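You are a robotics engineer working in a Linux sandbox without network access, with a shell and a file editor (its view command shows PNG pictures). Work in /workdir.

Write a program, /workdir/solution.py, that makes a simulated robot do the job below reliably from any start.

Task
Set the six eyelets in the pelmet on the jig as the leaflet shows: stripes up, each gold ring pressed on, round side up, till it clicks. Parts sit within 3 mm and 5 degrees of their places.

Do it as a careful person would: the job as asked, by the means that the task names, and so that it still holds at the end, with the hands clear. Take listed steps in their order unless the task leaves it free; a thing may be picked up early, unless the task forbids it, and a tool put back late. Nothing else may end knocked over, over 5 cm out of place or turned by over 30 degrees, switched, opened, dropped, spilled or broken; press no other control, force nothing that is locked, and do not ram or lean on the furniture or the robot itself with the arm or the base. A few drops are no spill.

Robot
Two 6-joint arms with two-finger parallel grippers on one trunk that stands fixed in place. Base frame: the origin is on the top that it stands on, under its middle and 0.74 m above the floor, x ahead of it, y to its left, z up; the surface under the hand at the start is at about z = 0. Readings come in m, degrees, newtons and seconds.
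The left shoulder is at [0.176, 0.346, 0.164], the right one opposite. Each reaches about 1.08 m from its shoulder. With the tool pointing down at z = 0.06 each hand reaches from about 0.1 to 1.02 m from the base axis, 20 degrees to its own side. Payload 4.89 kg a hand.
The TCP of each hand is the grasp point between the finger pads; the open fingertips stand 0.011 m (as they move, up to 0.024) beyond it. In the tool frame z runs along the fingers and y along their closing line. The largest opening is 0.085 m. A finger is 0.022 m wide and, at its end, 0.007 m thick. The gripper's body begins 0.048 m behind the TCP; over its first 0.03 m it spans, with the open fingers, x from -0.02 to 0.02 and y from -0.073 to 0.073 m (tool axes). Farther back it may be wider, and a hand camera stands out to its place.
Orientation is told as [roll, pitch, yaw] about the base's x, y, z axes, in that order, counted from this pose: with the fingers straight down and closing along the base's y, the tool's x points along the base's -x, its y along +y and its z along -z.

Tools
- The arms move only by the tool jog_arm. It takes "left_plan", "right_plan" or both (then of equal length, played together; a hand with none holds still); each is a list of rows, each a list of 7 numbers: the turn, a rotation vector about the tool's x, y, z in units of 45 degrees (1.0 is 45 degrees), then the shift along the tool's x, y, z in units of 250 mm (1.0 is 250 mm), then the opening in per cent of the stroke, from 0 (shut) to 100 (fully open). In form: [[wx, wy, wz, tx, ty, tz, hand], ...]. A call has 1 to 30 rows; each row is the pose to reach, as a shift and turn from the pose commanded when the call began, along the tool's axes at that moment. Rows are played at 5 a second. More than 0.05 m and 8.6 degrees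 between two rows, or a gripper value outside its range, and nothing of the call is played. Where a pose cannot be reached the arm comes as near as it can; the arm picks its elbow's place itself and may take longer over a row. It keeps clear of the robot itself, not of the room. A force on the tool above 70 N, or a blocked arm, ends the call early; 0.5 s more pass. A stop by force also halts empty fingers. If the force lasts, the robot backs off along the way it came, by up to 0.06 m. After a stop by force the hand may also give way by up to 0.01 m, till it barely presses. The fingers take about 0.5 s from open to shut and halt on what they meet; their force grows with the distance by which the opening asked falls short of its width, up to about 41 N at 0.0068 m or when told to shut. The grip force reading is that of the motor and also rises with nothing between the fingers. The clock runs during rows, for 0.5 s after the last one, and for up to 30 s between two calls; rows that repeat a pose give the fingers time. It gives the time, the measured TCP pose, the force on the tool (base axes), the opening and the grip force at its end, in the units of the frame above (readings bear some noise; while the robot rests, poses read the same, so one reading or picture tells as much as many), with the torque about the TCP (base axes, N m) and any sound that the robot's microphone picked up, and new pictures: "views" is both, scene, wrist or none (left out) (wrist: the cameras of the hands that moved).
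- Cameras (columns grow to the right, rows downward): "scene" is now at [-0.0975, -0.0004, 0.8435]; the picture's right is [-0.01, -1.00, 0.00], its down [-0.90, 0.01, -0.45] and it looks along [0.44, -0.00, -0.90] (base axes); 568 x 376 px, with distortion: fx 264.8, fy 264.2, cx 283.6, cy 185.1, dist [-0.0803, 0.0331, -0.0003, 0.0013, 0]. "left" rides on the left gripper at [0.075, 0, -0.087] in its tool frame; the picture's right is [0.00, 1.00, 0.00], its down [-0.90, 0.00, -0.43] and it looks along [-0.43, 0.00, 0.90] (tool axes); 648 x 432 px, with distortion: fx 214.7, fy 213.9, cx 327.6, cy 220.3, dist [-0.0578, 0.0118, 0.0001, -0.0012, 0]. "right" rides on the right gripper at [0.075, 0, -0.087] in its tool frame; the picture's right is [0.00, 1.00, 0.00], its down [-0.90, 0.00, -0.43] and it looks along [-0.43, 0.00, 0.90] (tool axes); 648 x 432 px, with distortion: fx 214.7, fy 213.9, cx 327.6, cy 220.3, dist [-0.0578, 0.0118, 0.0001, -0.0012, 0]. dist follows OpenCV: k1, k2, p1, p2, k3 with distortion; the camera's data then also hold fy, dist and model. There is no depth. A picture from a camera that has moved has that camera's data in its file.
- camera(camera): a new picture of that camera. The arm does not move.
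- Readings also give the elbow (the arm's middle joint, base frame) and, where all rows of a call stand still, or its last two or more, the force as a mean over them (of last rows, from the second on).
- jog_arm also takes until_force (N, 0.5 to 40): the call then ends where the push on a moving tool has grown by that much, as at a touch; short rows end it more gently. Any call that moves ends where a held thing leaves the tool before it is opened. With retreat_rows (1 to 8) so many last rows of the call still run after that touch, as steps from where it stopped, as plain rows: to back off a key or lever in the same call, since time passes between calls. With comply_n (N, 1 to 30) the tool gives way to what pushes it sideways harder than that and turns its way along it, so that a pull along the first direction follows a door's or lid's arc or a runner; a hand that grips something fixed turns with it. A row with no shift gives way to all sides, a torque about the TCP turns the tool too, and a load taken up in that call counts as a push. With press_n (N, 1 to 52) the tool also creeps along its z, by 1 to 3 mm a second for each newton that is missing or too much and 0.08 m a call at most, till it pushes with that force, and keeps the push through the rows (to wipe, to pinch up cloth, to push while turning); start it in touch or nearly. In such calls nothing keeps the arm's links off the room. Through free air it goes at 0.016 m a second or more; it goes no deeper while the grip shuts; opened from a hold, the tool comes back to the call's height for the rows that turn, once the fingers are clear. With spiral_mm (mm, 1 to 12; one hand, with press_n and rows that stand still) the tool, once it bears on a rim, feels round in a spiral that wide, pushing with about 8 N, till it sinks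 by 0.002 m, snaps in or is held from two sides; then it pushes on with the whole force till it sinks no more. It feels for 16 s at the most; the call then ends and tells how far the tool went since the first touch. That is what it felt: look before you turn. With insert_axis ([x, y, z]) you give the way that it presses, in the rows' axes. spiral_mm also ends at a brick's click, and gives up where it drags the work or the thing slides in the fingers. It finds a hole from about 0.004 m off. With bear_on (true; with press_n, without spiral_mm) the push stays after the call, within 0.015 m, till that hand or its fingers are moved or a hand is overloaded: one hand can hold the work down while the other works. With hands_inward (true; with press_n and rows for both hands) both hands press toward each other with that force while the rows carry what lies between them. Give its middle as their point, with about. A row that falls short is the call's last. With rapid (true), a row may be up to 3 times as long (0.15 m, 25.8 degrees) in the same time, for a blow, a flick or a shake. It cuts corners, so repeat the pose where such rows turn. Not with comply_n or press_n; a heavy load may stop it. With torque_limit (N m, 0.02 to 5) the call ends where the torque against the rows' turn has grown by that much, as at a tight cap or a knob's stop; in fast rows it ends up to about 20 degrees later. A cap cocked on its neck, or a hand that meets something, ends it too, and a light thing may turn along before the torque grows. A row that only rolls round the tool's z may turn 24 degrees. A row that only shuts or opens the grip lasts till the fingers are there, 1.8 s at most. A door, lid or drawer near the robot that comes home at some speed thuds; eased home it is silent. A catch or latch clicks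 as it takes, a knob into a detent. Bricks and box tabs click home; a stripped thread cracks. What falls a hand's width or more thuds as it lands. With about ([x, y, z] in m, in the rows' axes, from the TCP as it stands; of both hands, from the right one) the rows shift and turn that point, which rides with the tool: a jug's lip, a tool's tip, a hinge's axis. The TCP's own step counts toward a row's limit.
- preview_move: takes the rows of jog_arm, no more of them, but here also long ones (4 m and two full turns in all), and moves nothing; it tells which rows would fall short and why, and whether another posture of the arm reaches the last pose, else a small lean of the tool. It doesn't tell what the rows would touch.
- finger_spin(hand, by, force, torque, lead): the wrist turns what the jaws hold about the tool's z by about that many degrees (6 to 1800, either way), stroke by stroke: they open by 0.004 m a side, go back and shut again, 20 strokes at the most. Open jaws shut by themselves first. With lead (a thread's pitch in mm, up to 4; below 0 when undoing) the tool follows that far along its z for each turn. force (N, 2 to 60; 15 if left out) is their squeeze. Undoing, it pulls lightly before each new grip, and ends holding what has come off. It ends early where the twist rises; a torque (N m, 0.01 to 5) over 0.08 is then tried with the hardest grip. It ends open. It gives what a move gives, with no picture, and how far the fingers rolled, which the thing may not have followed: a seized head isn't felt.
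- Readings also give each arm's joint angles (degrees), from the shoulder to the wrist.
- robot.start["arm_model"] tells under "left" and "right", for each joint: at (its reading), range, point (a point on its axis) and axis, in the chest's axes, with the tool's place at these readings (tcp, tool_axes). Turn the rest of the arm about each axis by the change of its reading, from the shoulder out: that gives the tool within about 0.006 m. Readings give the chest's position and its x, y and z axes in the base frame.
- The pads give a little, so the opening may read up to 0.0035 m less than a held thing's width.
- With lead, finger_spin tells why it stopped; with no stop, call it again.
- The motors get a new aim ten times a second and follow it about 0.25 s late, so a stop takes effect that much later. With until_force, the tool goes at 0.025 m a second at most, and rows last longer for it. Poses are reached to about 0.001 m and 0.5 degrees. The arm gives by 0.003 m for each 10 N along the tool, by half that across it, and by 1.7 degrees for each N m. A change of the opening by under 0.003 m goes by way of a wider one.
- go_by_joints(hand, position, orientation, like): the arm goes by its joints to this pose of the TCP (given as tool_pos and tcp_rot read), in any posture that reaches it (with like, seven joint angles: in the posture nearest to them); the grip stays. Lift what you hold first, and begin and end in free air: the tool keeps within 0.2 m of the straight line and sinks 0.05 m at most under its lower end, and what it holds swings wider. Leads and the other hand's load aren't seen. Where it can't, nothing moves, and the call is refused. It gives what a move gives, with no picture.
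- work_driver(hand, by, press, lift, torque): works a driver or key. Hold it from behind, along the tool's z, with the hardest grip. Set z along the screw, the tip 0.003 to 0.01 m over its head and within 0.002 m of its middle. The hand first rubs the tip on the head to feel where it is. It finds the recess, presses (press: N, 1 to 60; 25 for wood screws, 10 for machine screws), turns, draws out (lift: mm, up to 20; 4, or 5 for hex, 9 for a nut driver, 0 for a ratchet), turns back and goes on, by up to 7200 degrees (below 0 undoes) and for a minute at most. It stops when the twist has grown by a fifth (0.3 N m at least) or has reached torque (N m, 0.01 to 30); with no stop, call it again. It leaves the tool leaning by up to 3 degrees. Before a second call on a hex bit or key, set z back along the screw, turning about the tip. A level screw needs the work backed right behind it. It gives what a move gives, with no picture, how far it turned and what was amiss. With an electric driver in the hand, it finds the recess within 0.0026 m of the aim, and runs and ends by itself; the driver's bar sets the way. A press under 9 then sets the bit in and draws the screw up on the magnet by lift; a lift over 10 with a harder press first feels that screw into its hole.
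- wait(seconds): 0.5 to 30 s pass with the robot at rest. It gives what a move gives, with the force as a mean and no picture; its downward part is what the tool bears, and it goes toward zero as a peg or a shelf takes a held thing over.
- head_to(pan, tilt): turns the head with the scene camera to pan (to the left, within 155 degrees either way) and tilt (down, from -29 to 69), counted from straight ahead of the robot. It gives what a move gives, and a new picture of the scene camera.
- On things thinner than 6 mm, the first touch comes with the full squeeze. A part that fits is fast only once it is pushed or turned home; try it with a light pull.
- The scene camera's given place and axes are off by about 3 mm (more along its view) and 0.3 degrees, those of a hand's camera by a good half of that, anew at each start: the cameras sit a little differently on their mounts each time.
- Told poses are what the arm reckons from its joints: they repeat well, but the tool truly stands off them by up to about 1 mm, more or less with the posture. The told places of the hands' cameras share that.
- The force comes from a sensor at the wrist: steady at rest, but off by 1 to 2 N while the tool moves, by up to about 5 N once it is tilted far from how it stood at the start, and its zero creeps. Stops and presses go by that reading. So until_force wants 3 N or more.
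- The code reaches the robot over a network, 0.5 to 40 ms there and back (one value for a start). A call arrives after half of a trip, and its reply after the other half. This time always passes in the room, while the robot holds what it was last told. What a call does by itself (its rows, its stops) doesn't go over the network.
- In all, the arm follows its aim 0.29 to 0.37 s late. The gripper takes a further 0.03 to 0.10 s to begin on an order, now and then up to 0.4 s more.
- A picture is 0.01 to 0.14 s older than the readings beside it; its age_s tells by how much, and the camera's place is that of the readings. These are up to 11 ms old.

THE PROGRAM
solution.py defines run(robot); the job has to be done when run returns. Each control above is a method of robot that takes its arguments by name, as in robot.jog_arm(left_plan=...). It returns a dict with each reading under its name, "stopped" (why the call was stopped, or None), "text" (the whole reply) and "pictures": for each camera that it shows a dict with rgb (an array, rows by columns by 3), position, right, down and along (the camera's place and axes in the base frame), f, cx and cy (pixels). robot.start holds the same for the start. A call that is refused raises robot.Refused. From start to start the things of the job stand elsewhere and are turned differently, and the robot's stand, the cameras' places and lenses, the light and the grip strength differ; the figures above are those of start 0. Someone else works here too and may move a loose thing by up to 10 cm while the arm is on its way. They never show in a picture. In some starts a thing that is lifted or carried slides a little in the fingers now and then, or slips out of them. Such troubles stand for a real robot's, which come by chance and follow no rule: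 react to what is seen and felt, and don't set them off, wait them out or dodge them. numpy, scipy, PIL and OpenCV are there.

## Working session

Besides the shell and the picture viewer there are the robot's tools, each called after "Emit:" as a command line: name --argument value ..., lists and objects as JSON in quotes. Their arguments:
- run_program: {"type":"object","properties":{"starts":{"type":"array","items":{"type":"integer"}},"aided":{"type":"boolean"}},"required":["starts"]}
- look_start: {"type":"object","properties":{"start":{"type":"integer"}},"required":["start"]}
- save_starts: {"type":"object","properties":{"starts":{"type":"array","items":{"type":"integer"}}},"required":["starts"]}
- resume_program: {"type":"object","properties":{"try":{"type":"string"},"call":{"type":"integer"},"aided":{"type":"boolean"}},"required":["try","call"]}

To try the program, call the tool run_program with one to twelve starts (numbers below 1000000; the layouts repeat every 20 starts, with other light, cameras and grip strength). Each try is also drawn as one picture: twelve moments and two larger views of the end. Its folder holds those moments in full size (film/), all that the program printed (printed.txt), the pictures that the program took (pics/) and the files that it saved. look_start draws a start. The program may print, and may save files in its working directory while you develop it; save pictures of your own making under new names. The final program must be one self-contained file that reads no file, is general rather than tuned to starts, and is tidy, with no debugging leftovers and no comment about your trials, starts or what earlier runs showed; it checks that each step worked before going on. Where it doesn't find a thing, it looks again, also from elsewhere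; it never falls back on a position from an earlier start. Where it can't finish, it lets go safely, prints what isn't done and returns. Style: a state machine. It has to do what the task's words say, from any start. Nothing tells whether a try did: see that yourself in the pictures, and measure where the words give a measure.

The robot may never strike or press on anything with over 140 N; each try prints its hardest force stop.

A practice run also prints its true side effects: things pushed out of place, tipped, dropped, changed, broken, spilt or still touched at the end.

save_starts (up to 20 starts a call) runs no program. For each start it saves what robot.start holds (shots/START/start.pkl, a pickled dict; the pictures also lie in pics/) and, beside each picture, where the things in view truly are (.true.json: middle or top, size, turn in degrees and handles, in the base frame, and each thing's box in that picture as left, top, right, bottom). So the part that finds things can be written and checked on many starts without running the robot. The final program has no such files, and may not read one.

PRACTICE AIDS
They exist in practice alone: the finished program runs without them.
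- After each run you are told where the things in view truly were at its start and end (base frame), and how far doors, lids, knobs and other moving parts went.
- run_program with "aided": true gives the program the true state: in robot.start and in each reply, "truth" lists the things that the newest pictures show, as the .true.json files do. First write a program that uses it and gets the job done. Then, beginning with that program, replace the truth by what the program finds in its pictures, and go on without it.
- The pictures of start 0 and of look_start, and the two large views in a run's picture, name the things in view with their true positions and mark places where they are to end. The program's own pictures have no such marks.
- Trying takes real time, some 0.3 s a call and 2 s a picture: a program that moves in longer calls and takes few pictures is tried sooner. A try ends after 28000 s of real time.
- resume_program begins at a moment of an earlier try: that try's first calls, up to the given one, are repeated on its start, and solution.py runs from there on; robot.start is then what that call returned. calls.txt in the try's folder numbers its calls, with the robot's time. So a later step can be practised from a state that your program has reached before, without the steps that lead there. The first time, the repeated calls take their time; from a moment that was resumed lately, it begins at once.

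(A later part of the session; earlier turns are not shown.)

View /workdir/v/a.png

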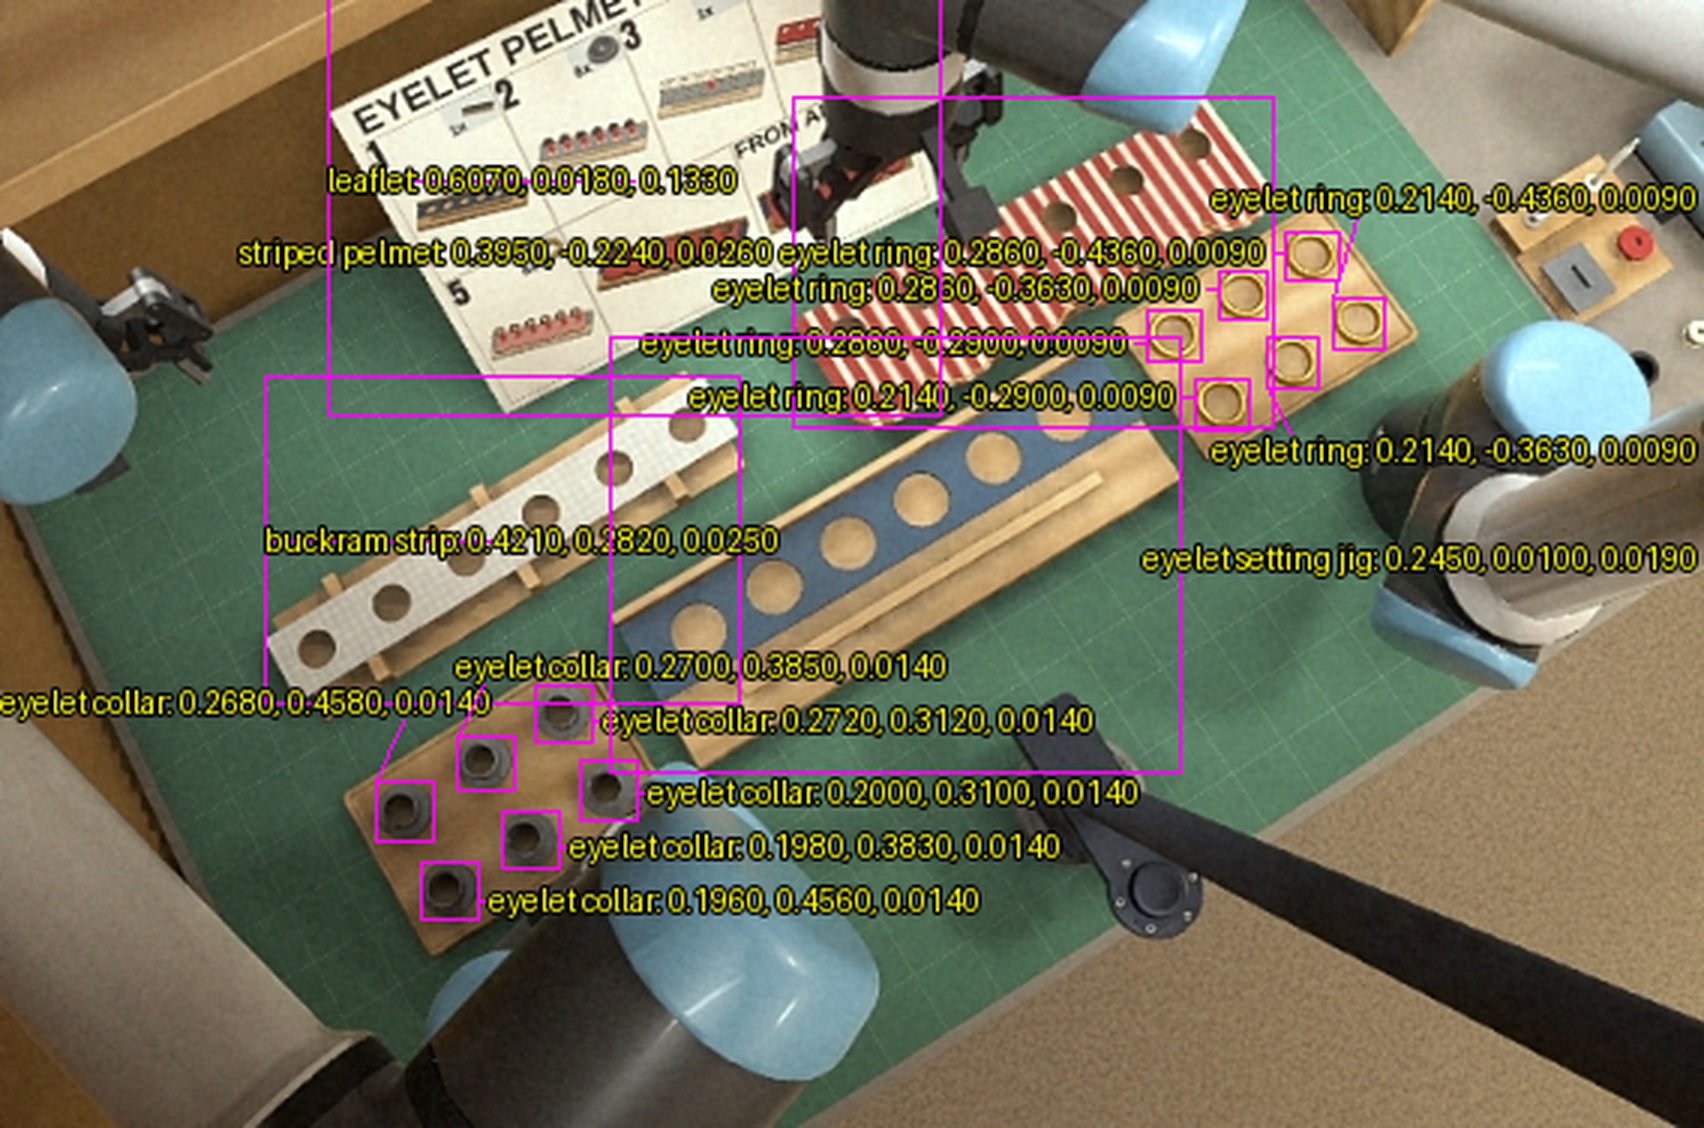

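View /workdir/v/b.png

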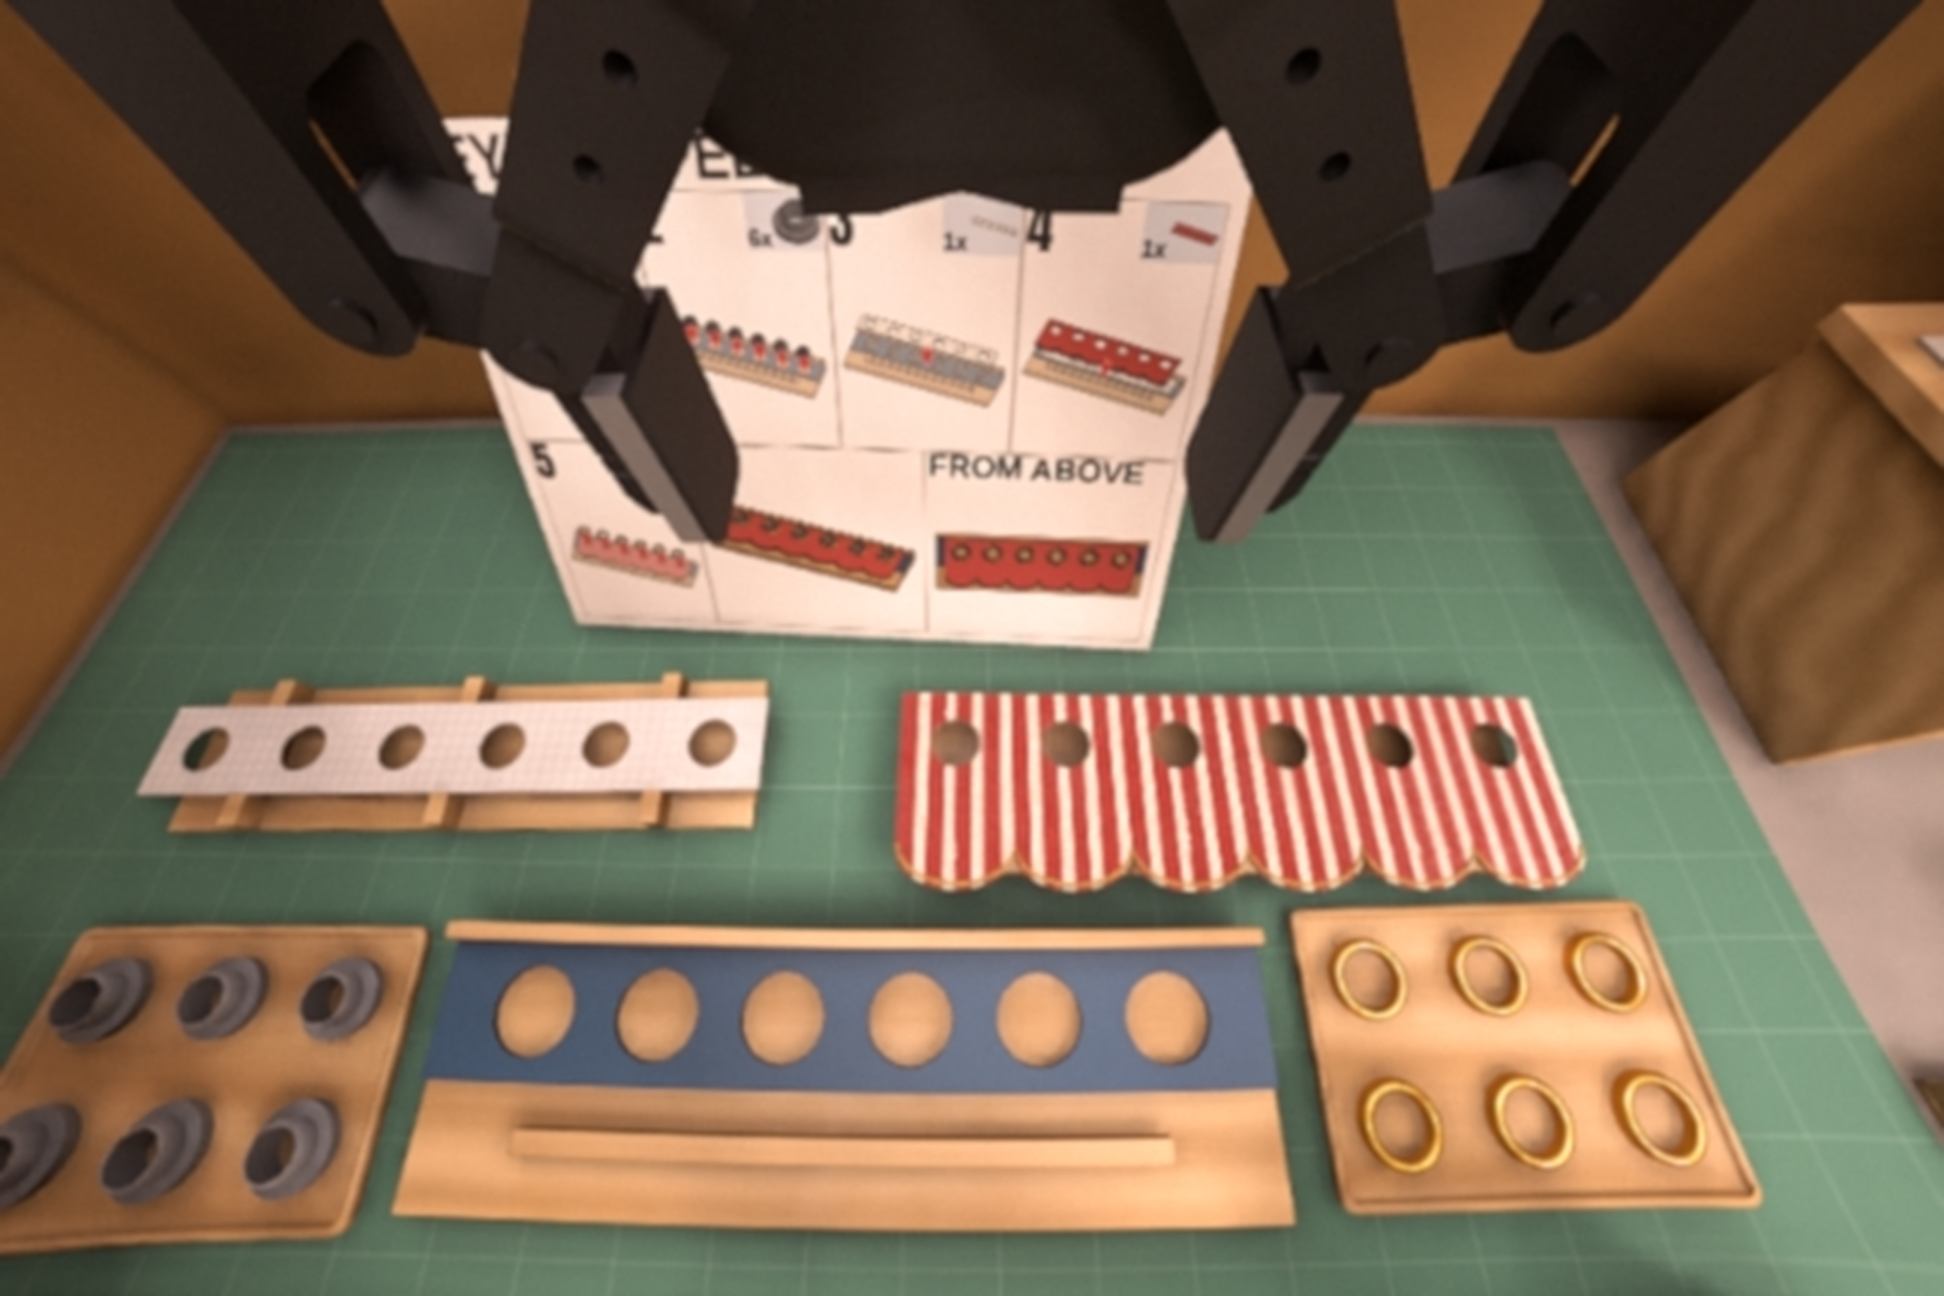

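```bash
mkdir -p /workdir/dev && cd /workdir/dev && cat > lib.py <<'EOF'
import math, pickle
import numpy as np
import cv2
from scipy.spatial.transform import Rotation as Rot

R0 = np.diag([-1.0, 1.0, -1.0])
CAM_P = np.array([0.075, 0, -0.087])

def ori(roll=0, pitch=0, yaw=0):
    return Rot.from_euler('xyz', [roll, pitch, yaw], degrees=True).as_matrix() @ R0

class Arm:
    def __init__(s, bot, side):
        s.bot, s.side = bot, side
        s.grip = 100.0
    @property
    def pos(s): return np.array(s.bot.last[s.side + '_tool_pos'], float)
    @property
    def rot(s): return ori(*s.bot.last[s.side + '_tcp_rot'])
    @property
    def force(s): return np.array(s.bot.last[s.side + '_contact_force'], float)
    @property
    def torque(s): return np.array(s.bot.last[s.side + '_wrist_torque'], float)
    @property
    def width(s): return s.bot.last[s.side + '_grip_width']
    def rows(s, way, step=0.04, turn=8.0):
        p0, r0 = s.pos, s.rot
        p, r, g = p0, r0, s.grip
        rows = []
        for w in way:
            q = p if w[0] is None else np.array(w[0], float)
            t = r if len(w) < 2 or w[1] is None else w[1]
            g = g if len(w) < 3 or w[2] is None else w[2]
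            rv = Rot.from_matrix(r.T @ t).as_rotvec()
            n = max(1, math.ceil(np.linalg.norm(q - p) / step), math.ceil(np.degrees(np.linalg.norm(rv)) / turn))
            for k in range(1, n + 1):
                pk = p + (q - p) * k / n
                rk = r @ Rot.from_rotvec(rv * k / n).as_matrix()
                rows.append((pk, rk, g))
            p, r = q, t
        return rows
    def plan(s, rows):
        p0, r0 = s.pos, s.rot
        return [[*(Rot.from_matrix(r0.T @ r).as_rotvec() / (math.pi / 4)).tolist(), *(r0.T @ (p - p0) / 0.25).tolist(), float(g)] for p, r, g in rows]
    def go(s, *way, step=0.04, turn=8.0, **kw):
        rows = s.rows(way, step, turn)
        while rows:
            n = 30 if len(rows) <= 30 else 20
            part, rows = rows[:n], rows[n:]
            k = dict(kw)
            if rows: k.pop('views', None)
            r = s.bot.call('jog_arm', **{s.side + '_plan': s.plan(part)}, **k)
            s.grip = part[-1][2]
            if r['stopped']: break
        return r
    def say(s, tag=''):
        L = s.bot.last
        print(tag, 't', L['t'], s.side, L[s.side + '_tool_pos'], L[s.side + '_tcp_rot'], 'F', L[s.side + '_contact_force'], 'T', L[s.side + '_wrist_torque'], 'w', L[s.side + '_grip_width'], 'ff', L[s.side + '_finger_force'], 'stop', L.get('stopped'), extra(L))

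def extra(L):
    keys = ('t:', 'left_', 'right_', 'chest', 'head', 'pictures')
    return [l for l in L['text'].split('\n') if not l.startswith(keys)]

class Bot:
    def __init__(s, robot):
        s.robot = robot
        s.last = dict(robot.start)
        s.L, s.R = Arm(s, 'left'), Arm(s, 'right')
        for a in (s.L, s.R): a.grip = min(100, a.width / 0.085 * 100)
    def call(s, name, **kw):
        r = getattr(s.robot, name)(**kw)
        s.last = {**s.last, **r}
        return r
    def pic(s, cam):
        return s.robot.camera(camera=cam)

def look_pose(target, dist, az, el):
    """tool pose whose camera looks at target from dist, heading az (deg), el below the horizon"""
    R = ori(0, 0, az) 
    R = Rot.from_euler('z', az, degrees=True).as_matrix() @ ori(0, el - 64.5, 0)
    along = R @ np.array([-0.431, 0, 0.9024])
    c = np.array(target) - dist * along
    return c - R @ CAM_P, R
EOF
cat > e1.py <<'EOF'
def run(robot):
    b = Bot(robot); L, R = b.L, b.R
    print(robot.start.keys())
    r = L.go(([0.33, 0.40, 0.30], ori()), views='wrist'); L.say('L over')
    print(r['text'])
    print(r.keys())
    R.go(([0.36, -0.2, 0.3], ori())); R.say()
    # leaflet
    for y in (0.12, -0.08):
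        p, Rm = look_pose([0.57, y, 0.15], 0.2, 0, 40)
        R.go((p, Rm), views='wrist'); R.say('leaf')
    p, Rm = look_pose([0.54, -0.03, 0.07], 0.19, 0, 45)
    R.go((p, Rm), views='wrist'); R.say('leaf')
    # jig
    R.go(([0.33, -0.05, 0.2], ori()), views='wrist'); R.say('jig')
    R.go(([0.30, -0.1, 0.075], ori()), views='wrist'); R.say('jig')
    R.go(([0.25, -0.2, 0.075], ori(0,0,60)), views='wrist'); R.say('jig')
    R.go(([0.26, -0.22, 0.075], ori(0,-20,90)), views='wrist'); R.say('jig')
    R.go(([0.3, -0.22, 0.15], ori(0,0,0)))
    R.go(([0.42, -0.22, 0.15], ori(0,0,0)), views='wrist'); R.say('pel')
    R.go(([0.40, -0.22, 0.07], ori(0,0,0)), views='wrist'); R.say('pel')
    R.go(([0.33, -0.22, 0.07], ori(0,-30,0)), views='wrist'); R.say('pel')
    R.go(([0.33, -0.36, 0.12], ori(0,0,0)), views='wrist'); R.say('ring')
    R.go(([0.31, -0.363, 0.045], ori(0,0,0)), views='wrist'); R.say('ring')
    R.go(([0.35, -0.4, 0.15], ori(0,0,0)))
    R.go(([0.42, -0.48, 0.15], ori(0,0,90)))
    R.go(([0.42, -0.48, 0.05], ori(0,-35,90)), views='wrist'); R.say('pel end')
    R.go(([0.42, -0.48, 0.2], ori(0,0,90)))
    L.go(([0.31, 0.385, 0.12], ori()), views='wrist'); L.say('collar')
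    L.go(([0.30, 0.385, 0.055], ori()), views='wrist'); L.say('collar')
    L.go(([0.27, 0.385, 0.055], ori()), views='wrist'); L.say('collar')
    L.go(([0.42, 0.3, 0.15], ori()), views='wrist'); L.say('strip')
    L.go(([0.42, 0.3, 0.06], ori()), views='wrist'); L.say('strip')
    L.go(([0.3, 0.45, 0.15], ori(0,0,-90)))
    L.go(([0.27, 0.50, 0.055], ori(0,-35,-90)), views='wrist'); L.say('collar side')
    L.go(([0.3, 0.45, 0.2], ori(0,0,-90)))
EOF
cat lib.py e1.py > ../solution.py
```

```text
(no output)
```

Emit:
run_program --starts '[4]' --aided true

```text
start 4: the program ran to its end; ended at 49 s after 27 calls; force stops 0; side effects: none; picture: runs/003_start4/film.png
truly, at the start (base frame, m): buckram strip middle [0.421, 0.282, 0.025], turned -89.0 degrees; striped pelmet middle [0.395, -0.224, 0.026], turned -91.0 degrees; eyelet collar middle [0.196, 0.456, 0.014], turned -89.0 degrees; eyelet collar middle [0.198, 0.383, 0.014], turned -89.0 degrees; eyelet collar middle [0.2, 0.31, 0.014], turned -89.0 degrees; eyelet collar middle [0.268, 0.458, 0.014], turned -89.0 degrees; eyelet collar middle [0.27, 0.385, 0.014], turned -89.0 degrees; eyelet collar middle [0.272, 0.312, 0.014], turned -89.0 degrees; eyelet ring middle [0.214, -0.29, 0.009], turned -90.0 degrees; eyelet ring middle [0.214, -0.363, 0.009], turned -90.0 degrees; eyelet ring middle [0.214, -0.436, 0.009], turned -90.0 degrees; eyelet ring middle [0.286, -0.29, 0.009], turned -90.0 degrees; eyelet ring middle [0.286, -0.363, 0.009], turned -90.0 degrees; eyelet ring middle [0.286, -0.436, 0.009], turned -90.0 degrees; leaflet middle [0.607, 0.018, 0.133], turned -93.0 degrees; eyelet setting jig middle [0.245, 0.01, 0.019], turned -90.0 degrees
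truly, at the end (base frame, m): buckram strip middle [0.421, 0.282, 0.025], turned -89.0 degrees; striped pelmet middle [0.395, -0.224, 0.026], turned -91.0 degrees; eyelet collar middle [0.196, 0.456, 0.014], turned -89.0 degrees; eyelet collar middle [0.198, 0.383, 0.014], turned -89.0 degrees; eyelet collar middle [0.2, 0.31, 0.014], turned -89.0 degrees; eyelet collar middle [0.268, 0.458, 0.014], turned -89.0 degrees; eyelet collar middle [0.27, 0.385, 0.014], turned -89.0 degrees; eyelet collar middle [0.272, 0.312, 0.014], turned -89.0 degrees; eyelet ring middle [0.214, -0.29, 0.009], turned -90.0 degrees; eyelet ring middle [0.214, -0.363, 0.009], turned -90.0 degrees; eyelet ring middle [0.214, -0.436, 0.009], turned -90.0 degrees; eyelet ring middle [0.286, -0.29, 0.009], turned -90.0 degrees; eyelet ring middle [0.286, -0.363, 0.009], turned -90.0 degrees; eyelet ring middle [0.286, -0.436, 0.009], turned -90.0 degrees; back ring tray middle [0.234, 0.384, 0.005], turned -89.0 degrees; buckram rest middle [0.421, 0.282, 0.012], turned -89.0 degrees
0 stop None ["right hand out of reach, approached as far as the arm can: row 4 (row 4: the arm would meet the robot's body; short by 0.005 m and 2.0 degrees)", "right joints allow a turn about the tool's z of: [150.0, -190.0]"]
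ring t 25.6 right [0.3301, -0.3596, 0.1204] [0.4, -0.4, 0.1] F [-1.0, 1.6, -0.3] T [-0.24, -0.14, -0.02] w 0.0851 ff 0.1 stop None ["right joints allow a turn about the tool's z of: [190.0, -150.0]"]
ring t 26.8 right [0.3093, -0.3638, 0.0449] [-0.3, 0.3, 0.1] F [-0.1, 0.7, 0.6] T [-0.11, -0.02, 0.01] w 0.0851 ff 0.0 stop None ["right joints allow a turn about the tool's z of: [190.0, -150.0]"]
pel end t 33.0 right [0.4194, -0.4801, 0.0504] [0.2, -35.0, 89.8] F [0.5, -1.3, 0.5] T [0.08, 0.03, 0.03] w 0.0851 ff 0.1 stop None ["right joints allow a turn about the tool's z of: [310.0, -30.0]"]
collar t 36.4 left [0.3095, 0.3854, 0.1202] [0.0, 0.1, 0.0] F [-0.1, 0.6, -0.4] T [-0.07, -0.01, 0.0] w 0.0851 ff 0.0 stop None ["left joints allow a turn about the tool's z of: [150.0, -200.0]"]
collar t 37.5 left [0.3, 0.3849, 0.0553] [0.0, 0.0, 0.0] F [0.3, 0.0, 0.1] T [0.0, 0.04, -0.01] w 0.0851 ff 0.0 stop None ["left joints allow a turn about the tool's z of: [150.0, -200.0]"]
collar t 38.5 left [0.2825, 0.3849, 0.0538] [0.0, -0.1, 0.0] F [0.4, 0.2, -0.2] T [0.0, 0.07, 0.0] w 0.0851 ff 0.0 stop None ["left hand out of reach, approached as far as the arm can: row 1 (row 1: the arm would meet the robot's body; short by 0.013 m and 0.0 degrees)", "left joints allow a turn about the tool's z of: [140.0, 0.0]"]
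strip t 40.2 left [0.4203, 0.2999, 0.1498] [0.1, 0.1, 0.0] F [0.3, -0.1, -0.3] T [-0.01, 0.04, 0.0] w 0.0851 ff 0.1 stop None ["left joints allow a turn about the tool's z of: [170.0, -170.0]"]
strip t 41.5 left [0.4201, 0.2997, 0.0608] [0.0, 0.1, 0.0] F [0.2, 0.6, -0.2] T [-0.08, 0.04, 0.01] w 0.0851 ff 0.1 stop None ["left joints allow a turn about the tool's z of: [170.0, -170.0]"]
collar side t 47.5 left [0.2766, 0.479, 0.074] [0.3, -26.3, -91.1] F [-0.6, 0.7, 0.2] T [-0.1, -0.04, 0.03] w 0.0851 ff 0.0 stop stopped in row 5 (left hand): the arm was blocked (hand on something outside); the commanded pose is now the measured one ["left joints allow a turn about the tool's z of: [10.0, -330.0]", 'the left wrist leant on something, up to 104 N', 'hardest press of base, trunk or arm so far: 97 N', 'stops so far: 1', 'stopped in row 5 (left hand): the arm was blocked (hand on something outside); the commanded pose is now the measured one']
```

```bash
cd /workdir && head -c 5500 runs/003_start4/printed.txt; ls runs/003_start4 runs/003_start4/pics | head -80
```

```text
dict_keys(['stopped', 'text', 't', 'left_tool_pos', 'left_tcp_rot', 'left_contact_force', 'left_wrist_torque', 'left_grip_width', 'left_finger_force', 'left_joint angles', 'left_elbow', 'right_tool_pos', 'right_tcp_rot', 'right_contact_force', 'right_wrist_torque', 'right_grip_width', 'right_finger_force', 'right_joint angles', 'right_elbow', 'chest position', 'chest axes', 'truth', 'pictures', 'arm_model'])
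L over t 1.7 left [0.3303, 0.3993, 0.3002] [0.0, -0.2, 0.0] F [-0.5, -0.2, -0.2] T [0.05, -0.04, -0.02] w 0.0851 ff 0.1 stop None ["left joints allow a turn about the tool's z of: [150.0, -200.0]"]
t: 1.7
left_tool_pos: [0.3303, 0.3993, 0.3002]
left_tcp_rot: [0.0, -0.2, 0.0]
left_contact_force: [-0.5, -0.2, -0.2]
left_wrist_torque: [0.05, -0.04, -0.02]
left_grip_width: 0.0851
left_finger_force: 0.1
left_joint angles: [-25.4, -36.9, 0.0, 121.3, 84.5, 89.9, -25.3]
left_elbow: [-0.1679, 0.304, 0.504]
right_tool_pos: [0.3844, -0.0533, 0.3378]
right_tcp_rot: [0.0, 0.0, 0.0]
right_contact_force: [-0.1, 0.5, 0.3]
right_wrist_torque: [-0.07, -0.02, 0.0]
right_grip_width: 0.0851
right_finger_force: 0.1
right_joint angles: [32.6, -2.8, 0.0, 94.1, 91.3, 90.0, 32.6]
right_elbow: [0.0391, -0.425, 0.5889]
left joints allow a turn about the tool's z of: [150.0, -200.0]
chest position: [-0.0001, -0.0, 0.164]
chest axes: [[1.0, 0.0001, 0.0], [-0.0001, 1.0, 0.0], [0.0, 0.0, 1.0]]
dict_keys(['stopped', 'text', 't', 'left_tool_pos', 'left_tcp_rot', 'left_contact_force', 'left_wrist_torque', 'left_grip_width', 'left_finger_force', 'left_joint angles', 'left_elbow', 'right_tool_pos', 'right_tcp_rot', 'right_contact_force', 'right_wrist_torque', 'right_grip_width', 'right_finger_force', 'right_joint angles', 'right_elbow', "left joints allow a turn about the tool's z of", 'chest position', 'chest axes', 'truth', 'pictures'])
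 t 3.3 right [0.3595, -0.1996, 0.2997] [0.2, 0.0, 0.0] F [0.5, 0.6, 0.6] T [-0.09, 0.08, 0.01] w 0.0851 ff 0.0 stop None ["right joints allow a turn about the tool's z of: [160.0, -190.0]"]
leaf t 6.0 right [0.5214, 0.1194, 0.229] [-0.2, -24.2, -0.1] F [0.3, 0.4, -0.2] T [-0.06, 0.0, -0.04] w 0.0851 ff 0.1 stop None ["right joints allow a turn about the tool's z of: [130.0, -210.0]"]
leaf t 7.9 right [0.5216, -0.0802, 0.2313] [0.1, -24.9, 0.1] F [0.4, 1.0, 0.0] T [-0.14, 0.03, -0.08] w 0.0851 ff 0.1 stop None ["right joints allow a turn about the tool's z of: [150.0, -200.0]"]
leaf t 9.3 right [0.5058, -0.0298, 0.1468] [-0.2, -19.5, 0.0] F [0.1, 0.8, 0.6] T [-0.1, 0.02, -0.05] w 0.0851 ff 0.1 stop None ["right joints allow a turn about the tool's z of: [140.0, -200.0]"]
jig t 11.0 right [0.33, -0.0508, 0.2003] [0.1, -0.2, 0.2] F [-1.4, 0.6, -0.3] T [-0.08, -0.19, -0.01] w 0.0851 ff 0.0 stop None ["right joints allow a turn about the tool's z of: [130.0, -210.0]"]
jig t 12.6 right [0.2992, -0.1, 0.0753] [0.1, 0.3, 0.2] F [-0.7, 0.6, 0.2] T [-0.08, -0.1, 0.0] w 0.0851 ff 0.0 stop None ["right joints allow a turn about the tool's z of: [140.0, -200.0]"]
jig t 14.9 right [0.2493, -0.2, 0.0749] [0.1, -0.2, 59.5] F [0.1, 0.7, 0.6] T [-0.1, 0.03, -0.01] w 0.0851 ff 0.0 stop None ["right joints allow a turn about the tool's z of: [210.0, -130.0]"]
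jig t 16.6 right [0.2601, -0.2197, 0.0758] [-0.3, -19.7, 90.0] F [-0.5, -0.7, -0.2] T [0.1, -0.08, -0.03] w 0.0851 ff 0.1 stop None ["right joints allow a turn about the tool's z of: [270.0, -80.0]"]
pel t 21.2 right [0.4205, -0.2205, 0.1507] [-0.3, 0.1, -0.2] F [-1.9, 0.7, 0.3] T [-0.1, -0.27, 0.01] w 0.0851 ff 0.0 stop None ["right joints allow a turn about the tool's z of: [160.0, -180.0]"]
pel t 22.6 right [0.3995, -0.2192, 0.07] [0.1, -0.1, 0.3] F [-1.6, 0.6, 0.0] T [-0.08, -0.23, 0.0] w 0.0851 ff 0.0 stop None ["right joints allow a turn about the tool's z of: [160.0, -180.0]"]
pel t 24.1 right [0.3354, -0.2198, 0.0701] [0.0, -27.6, -0.2] F [0.7, 0.8, -0.9] T [-0.1, 0.02, -0.08] w 0.0851 ff 0.0 stop None ["right hand out of reach, approached as far as the arm can: row 4 (row 4: the arm would meet the robot's body; short by 0.005 m and 2.0 degrees)", "right joints allow a turn about the tool's z of: [150.0, -190.0]"]
ring t 25.6 right [0.3301, -0.3596, 0.1204] [0.4, -0.4, 0.1] F [-1.0, 1.6, -0.3] T [-0.24, -0.14, -0.02] w 0.0851 ff 0.1 stop None ["right joints allow a turn about the tool's z of: [190.0, -150.0]"]
ring t 26.8 right [0.3093, -0.3638, 0.0449] [-0.3, 0.3, 0.1] F [-0.1, 0.7, 0.6] T [-0.11, -0.02, 0.01] w 0.0851 ff 0.0 stop None ["right joints allow a turn about the tool's z of: [190.0, -150.0]"]
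pel end t 33.0 right [0.4194, -0.4801, 0.0504] [0.2, -35.0, 89.8] F [0.5, -1.3, 0.5] T [0.08, 0.03, 0.03] w 0.0851 ff 0.1 stop None ["right joints allow a turn about the tool's z of: [310.0, -30.0]"]
collar t 36.4 left [0.3095, 0.3854, 0.1202] [0.0, 0.1, 0.0] F [-0.1, 0.6, -0.4] T [-0.07, -0.01, 0.0] w 0.0851 ff 0.0 stop None ["left joints allow a turn about the tool's z of: [150.0, -200.0]"]
collar t 37.5 left [0.3, 0.3849, 0.0553] [0.0, 0.0, 0.0] F [0.3, 0.0, 0.1] T [0.0, 0.04, -0.01] w 0.0851 ff 0.0 stop None ["left joints allow a turn about the tool's z of: [150.0, -200.0]"]
collar t 38.5 left [0.2825, 0.3849, 0.0538] [0.0, -0.1, 0.0] F [0.4, 0.2, -0.2] T [0.0, 0.07, 0.0] w 0.0851 ff 0.0 stop None ["left hand out of reach, approached as far as the arm can: row 1 (row 1: the arm would meet the robot's body; short by 0.013 m and 0.0 degrees)", "left joints allow a turn about the tool's z of: [140.0, 0.0]"]
strip t 40.2 left [0.4203, 0.2999, 0.1498] [runs/003_start4:
calls.txt
film
film.png
pics
printed.txt
solution.py

runs/003_start4/pics:
000_left.json
000_left.png
000_right.json
000_right.png
000_scene.json
000_scene.png
001_left.json
001_left.png
003_right.json
003_right.png
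005_right.json
005_right.png
006_right.json
006_right.png
007_right.json
007_right.png
009_right.json
009_right.png
010_right.json
010_right.png
011_right.json
011_right.png
014_right.json
014_right.png
015_right.json
015_right.png
017_right.json
017_right.png
018_right.json
018_right.png
019_right.json
019_right.png
023_right.json
023_right.png
026_left.json
026_left.png
027_left.json
027_left.png
028_left.json
028_left.png
029_left.json
029_left.png
031_left.json
031_left.png
033_left.json
033_left.png
```

```bash
cd /workdir && cat > dev/mont.py <<'EOF'
import sys
from PIL import Image, ImageDraw
# mont.py out scale cols [crop=l,t,r,b] files...
out, sc, cols = sys.argv[1], float(sys.argv[2]), int(sys.argv[3])
fs = sys.argv[4:]
crop=None; rot=True
while fs and '=' in fs[0]:
    k,v=fs[0].split('='); fs=fs[1:]
    if k=='crop': crop=tuple(map(int,v.split(',')))
    if k=='rot': rot=int(v)
ims=[]
for f in fs:
    im=Image.open(f).convert('RGB')
    if rot and ('_left' in f or '_right' in f): im=im.rotate(180)
    if crop: im=im.crop(crop)
    im=im.resize((int(im.width*sc),int(im.height*sc)),Image.LANCZOS)
    ImageDraw.Draw(im).text((4,4),'/'.join(f.split('/')[-3:]),fill=(255,255,0))
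    ims.append(im)
W=max(i.width for i in ims);H=max(i.height for i in ims)
M=Image.new('RGB',(W*cols,H*((len(ims)+cols-1)//cols)))
for k,i in enumerate(ims): M.paste(i,((k%cols)*W,(k//cols)*H))
M.save(out)
EOF
P=runs/003_start4/pics; python3 dev/mont.py v/a.png 1.5 2 $P/00{3,5,6,7}_right.png; python3 dev/mont.py v/b.png 1.5 2 $P/0{09,10,11,14}_right.png
```

```text
(no output)
```

View /workdir/v/a.png

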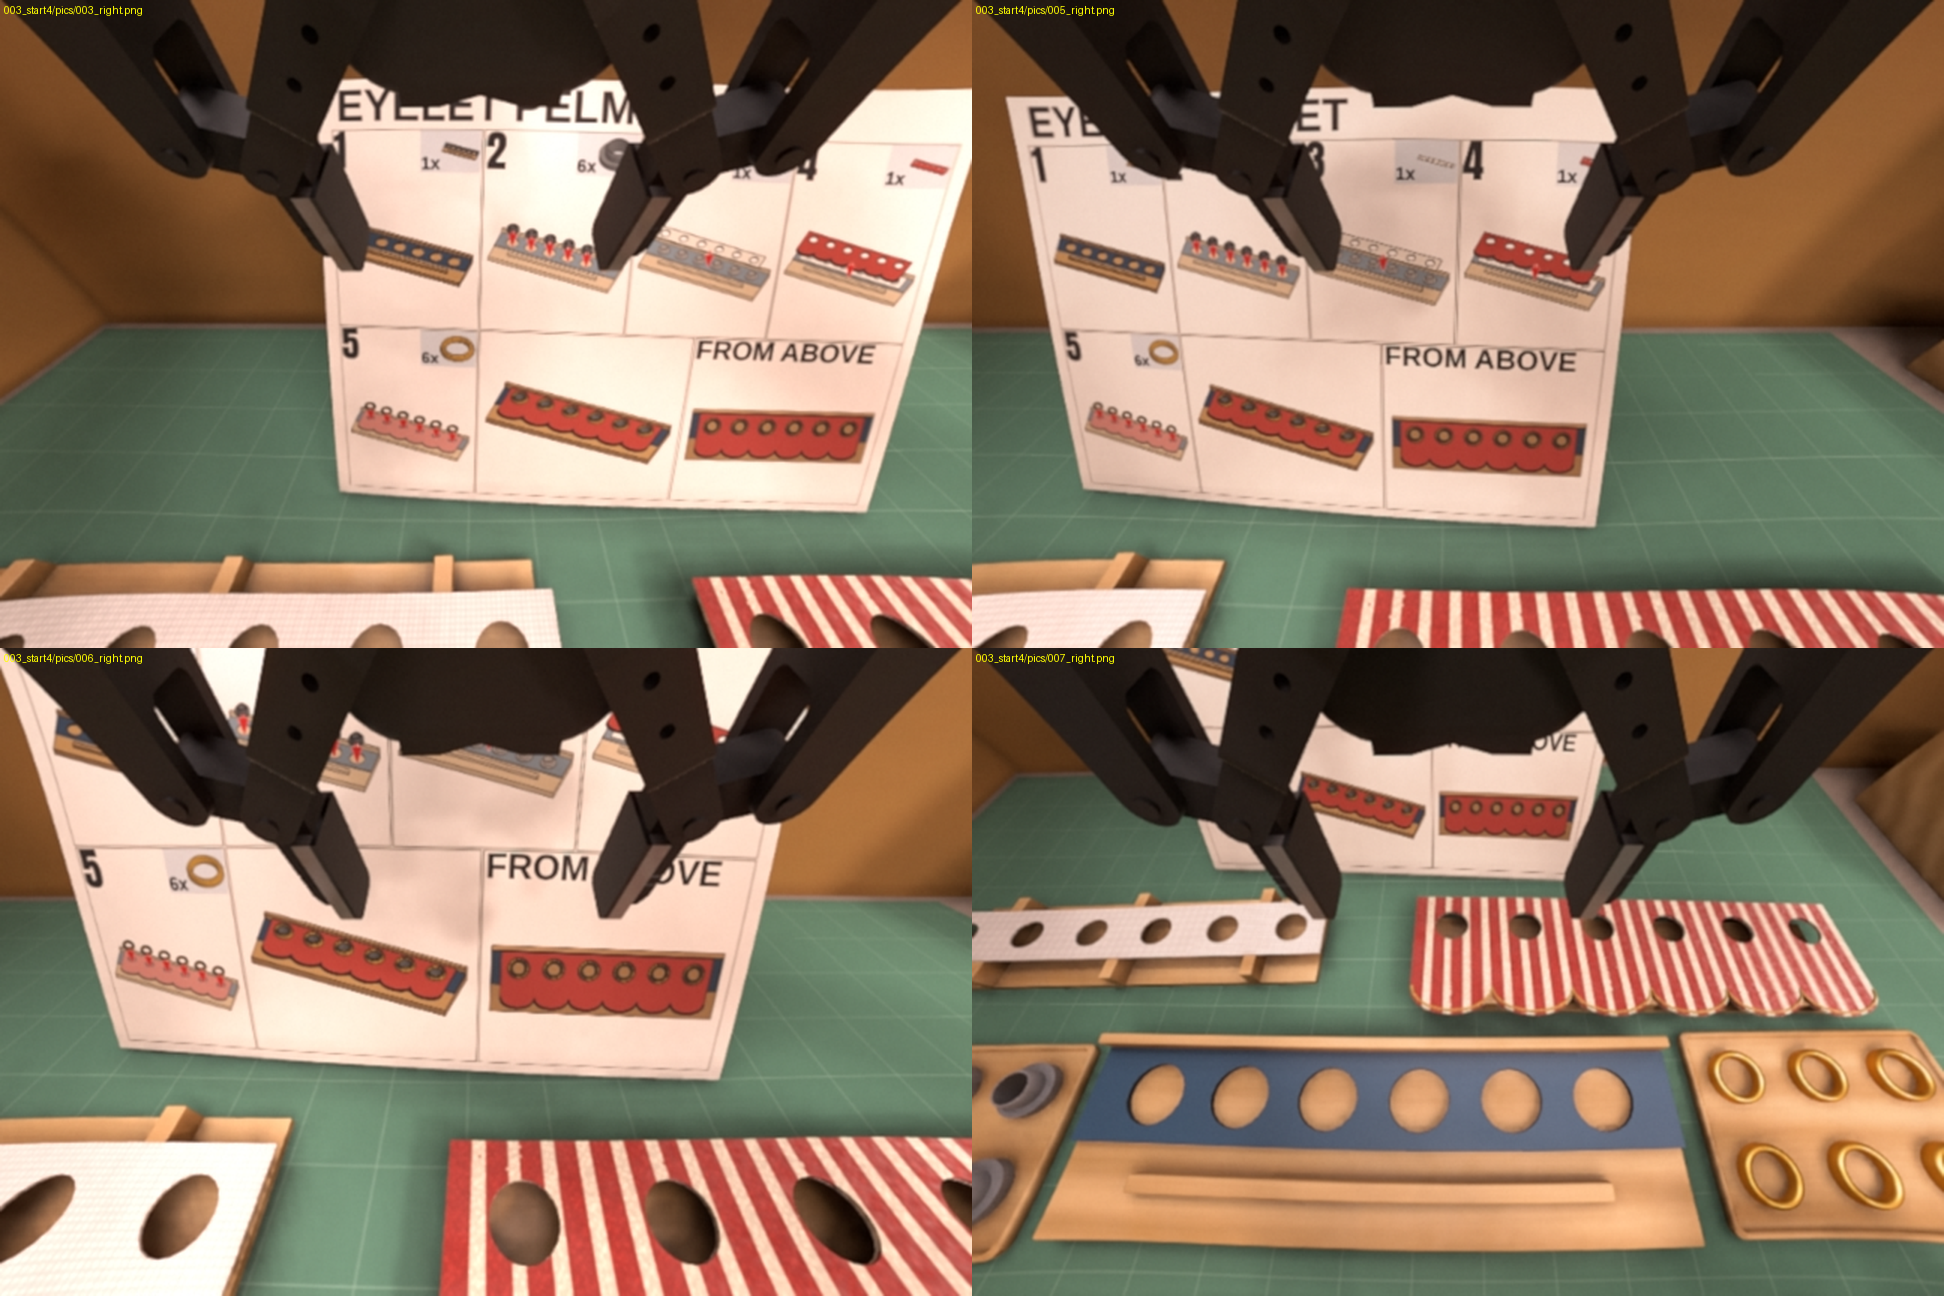

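View /workdir/v/b.png

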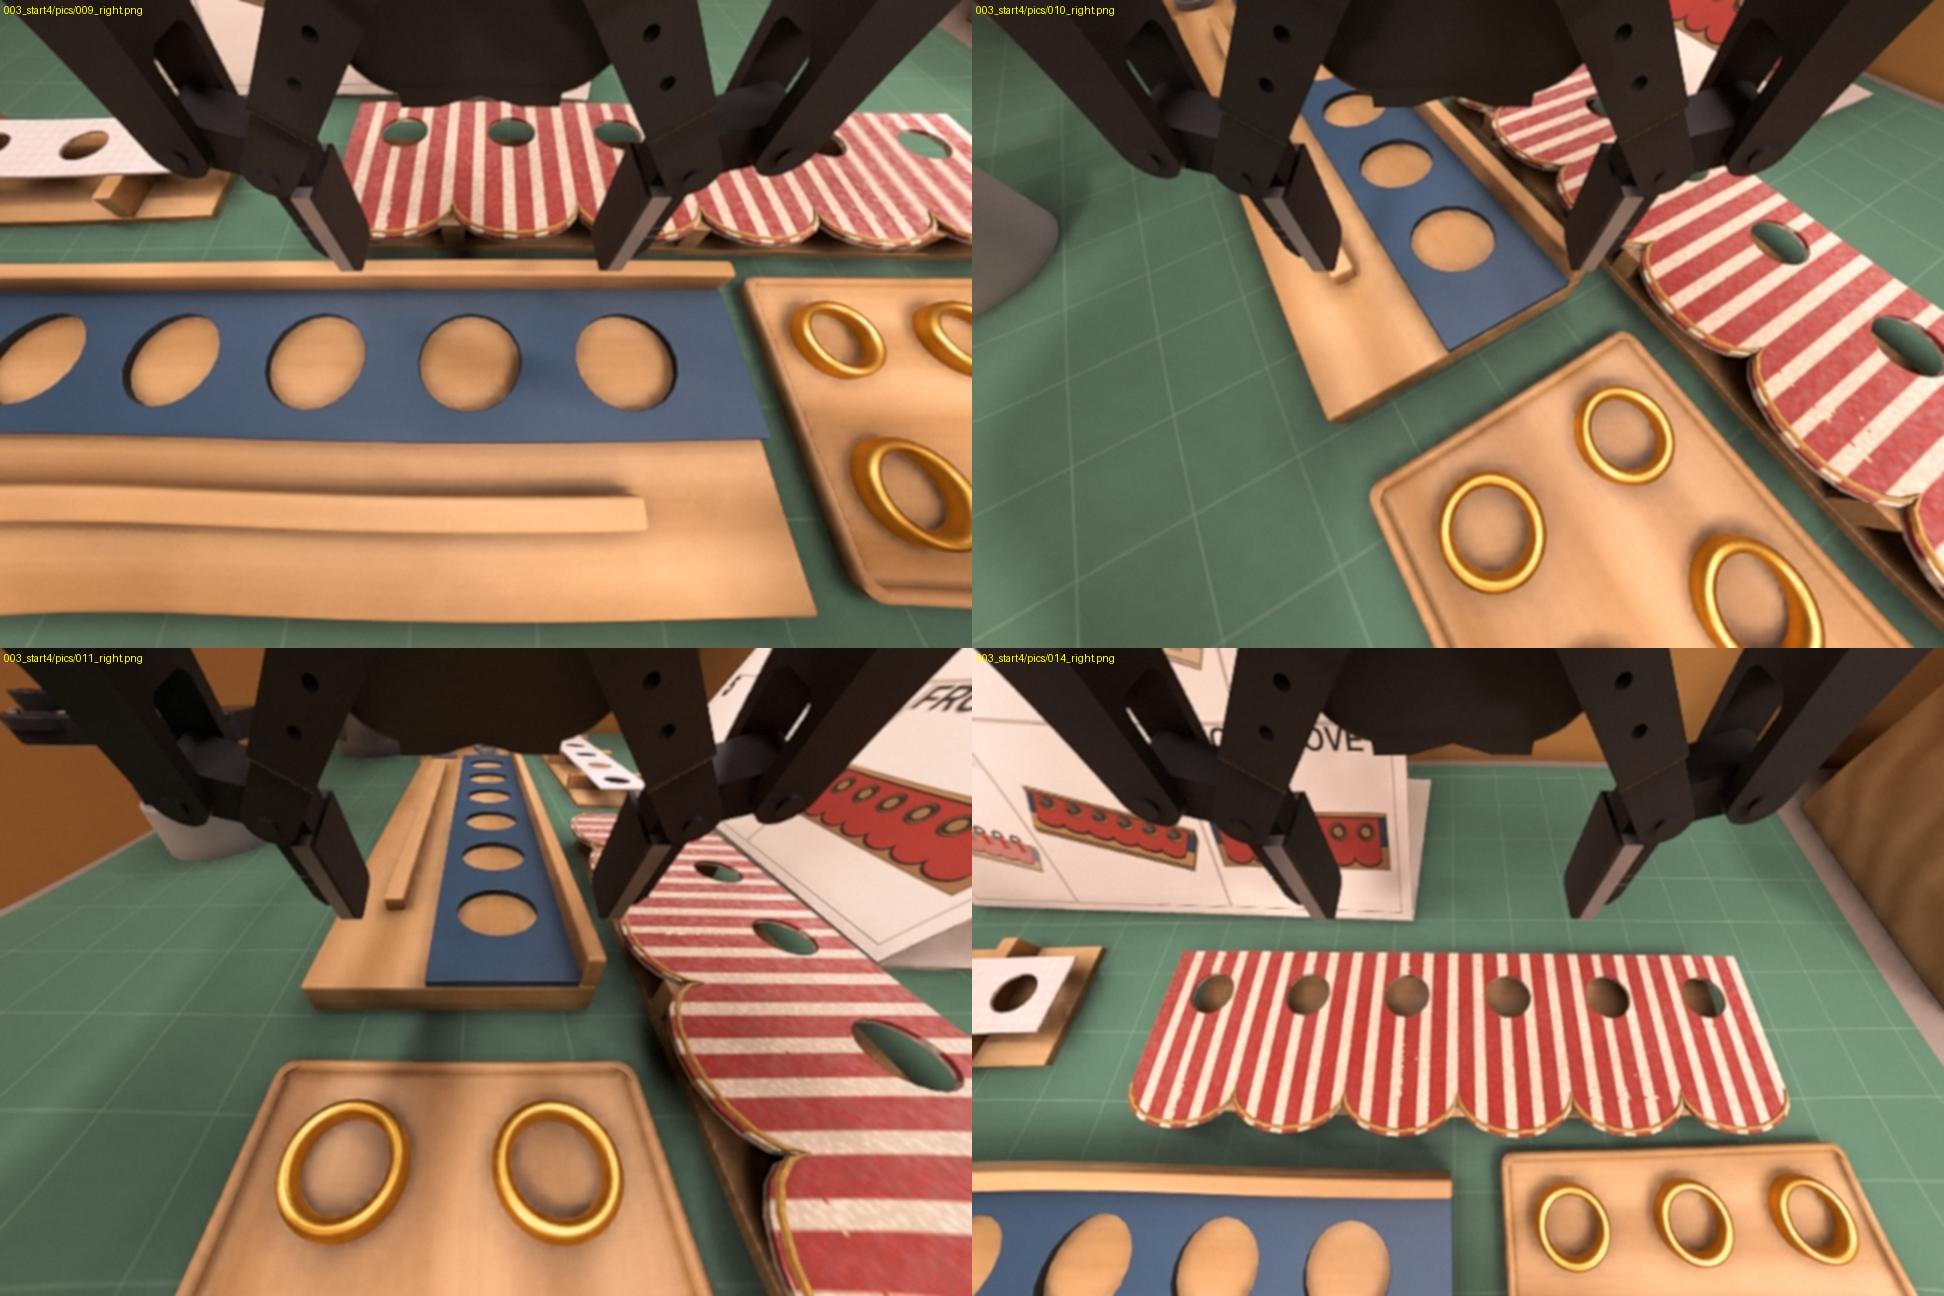

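```bash
cd /workdir && P=runs/003_start4/pics; python3 dev/mont.py v/a.png 1.5 2 $P/0{15,17,19,23}_right.png; python3 dev/mont.py v/b.png 1.5 2 $P/0{27,28,31,33}_left.png
```

```text
(no output)
```

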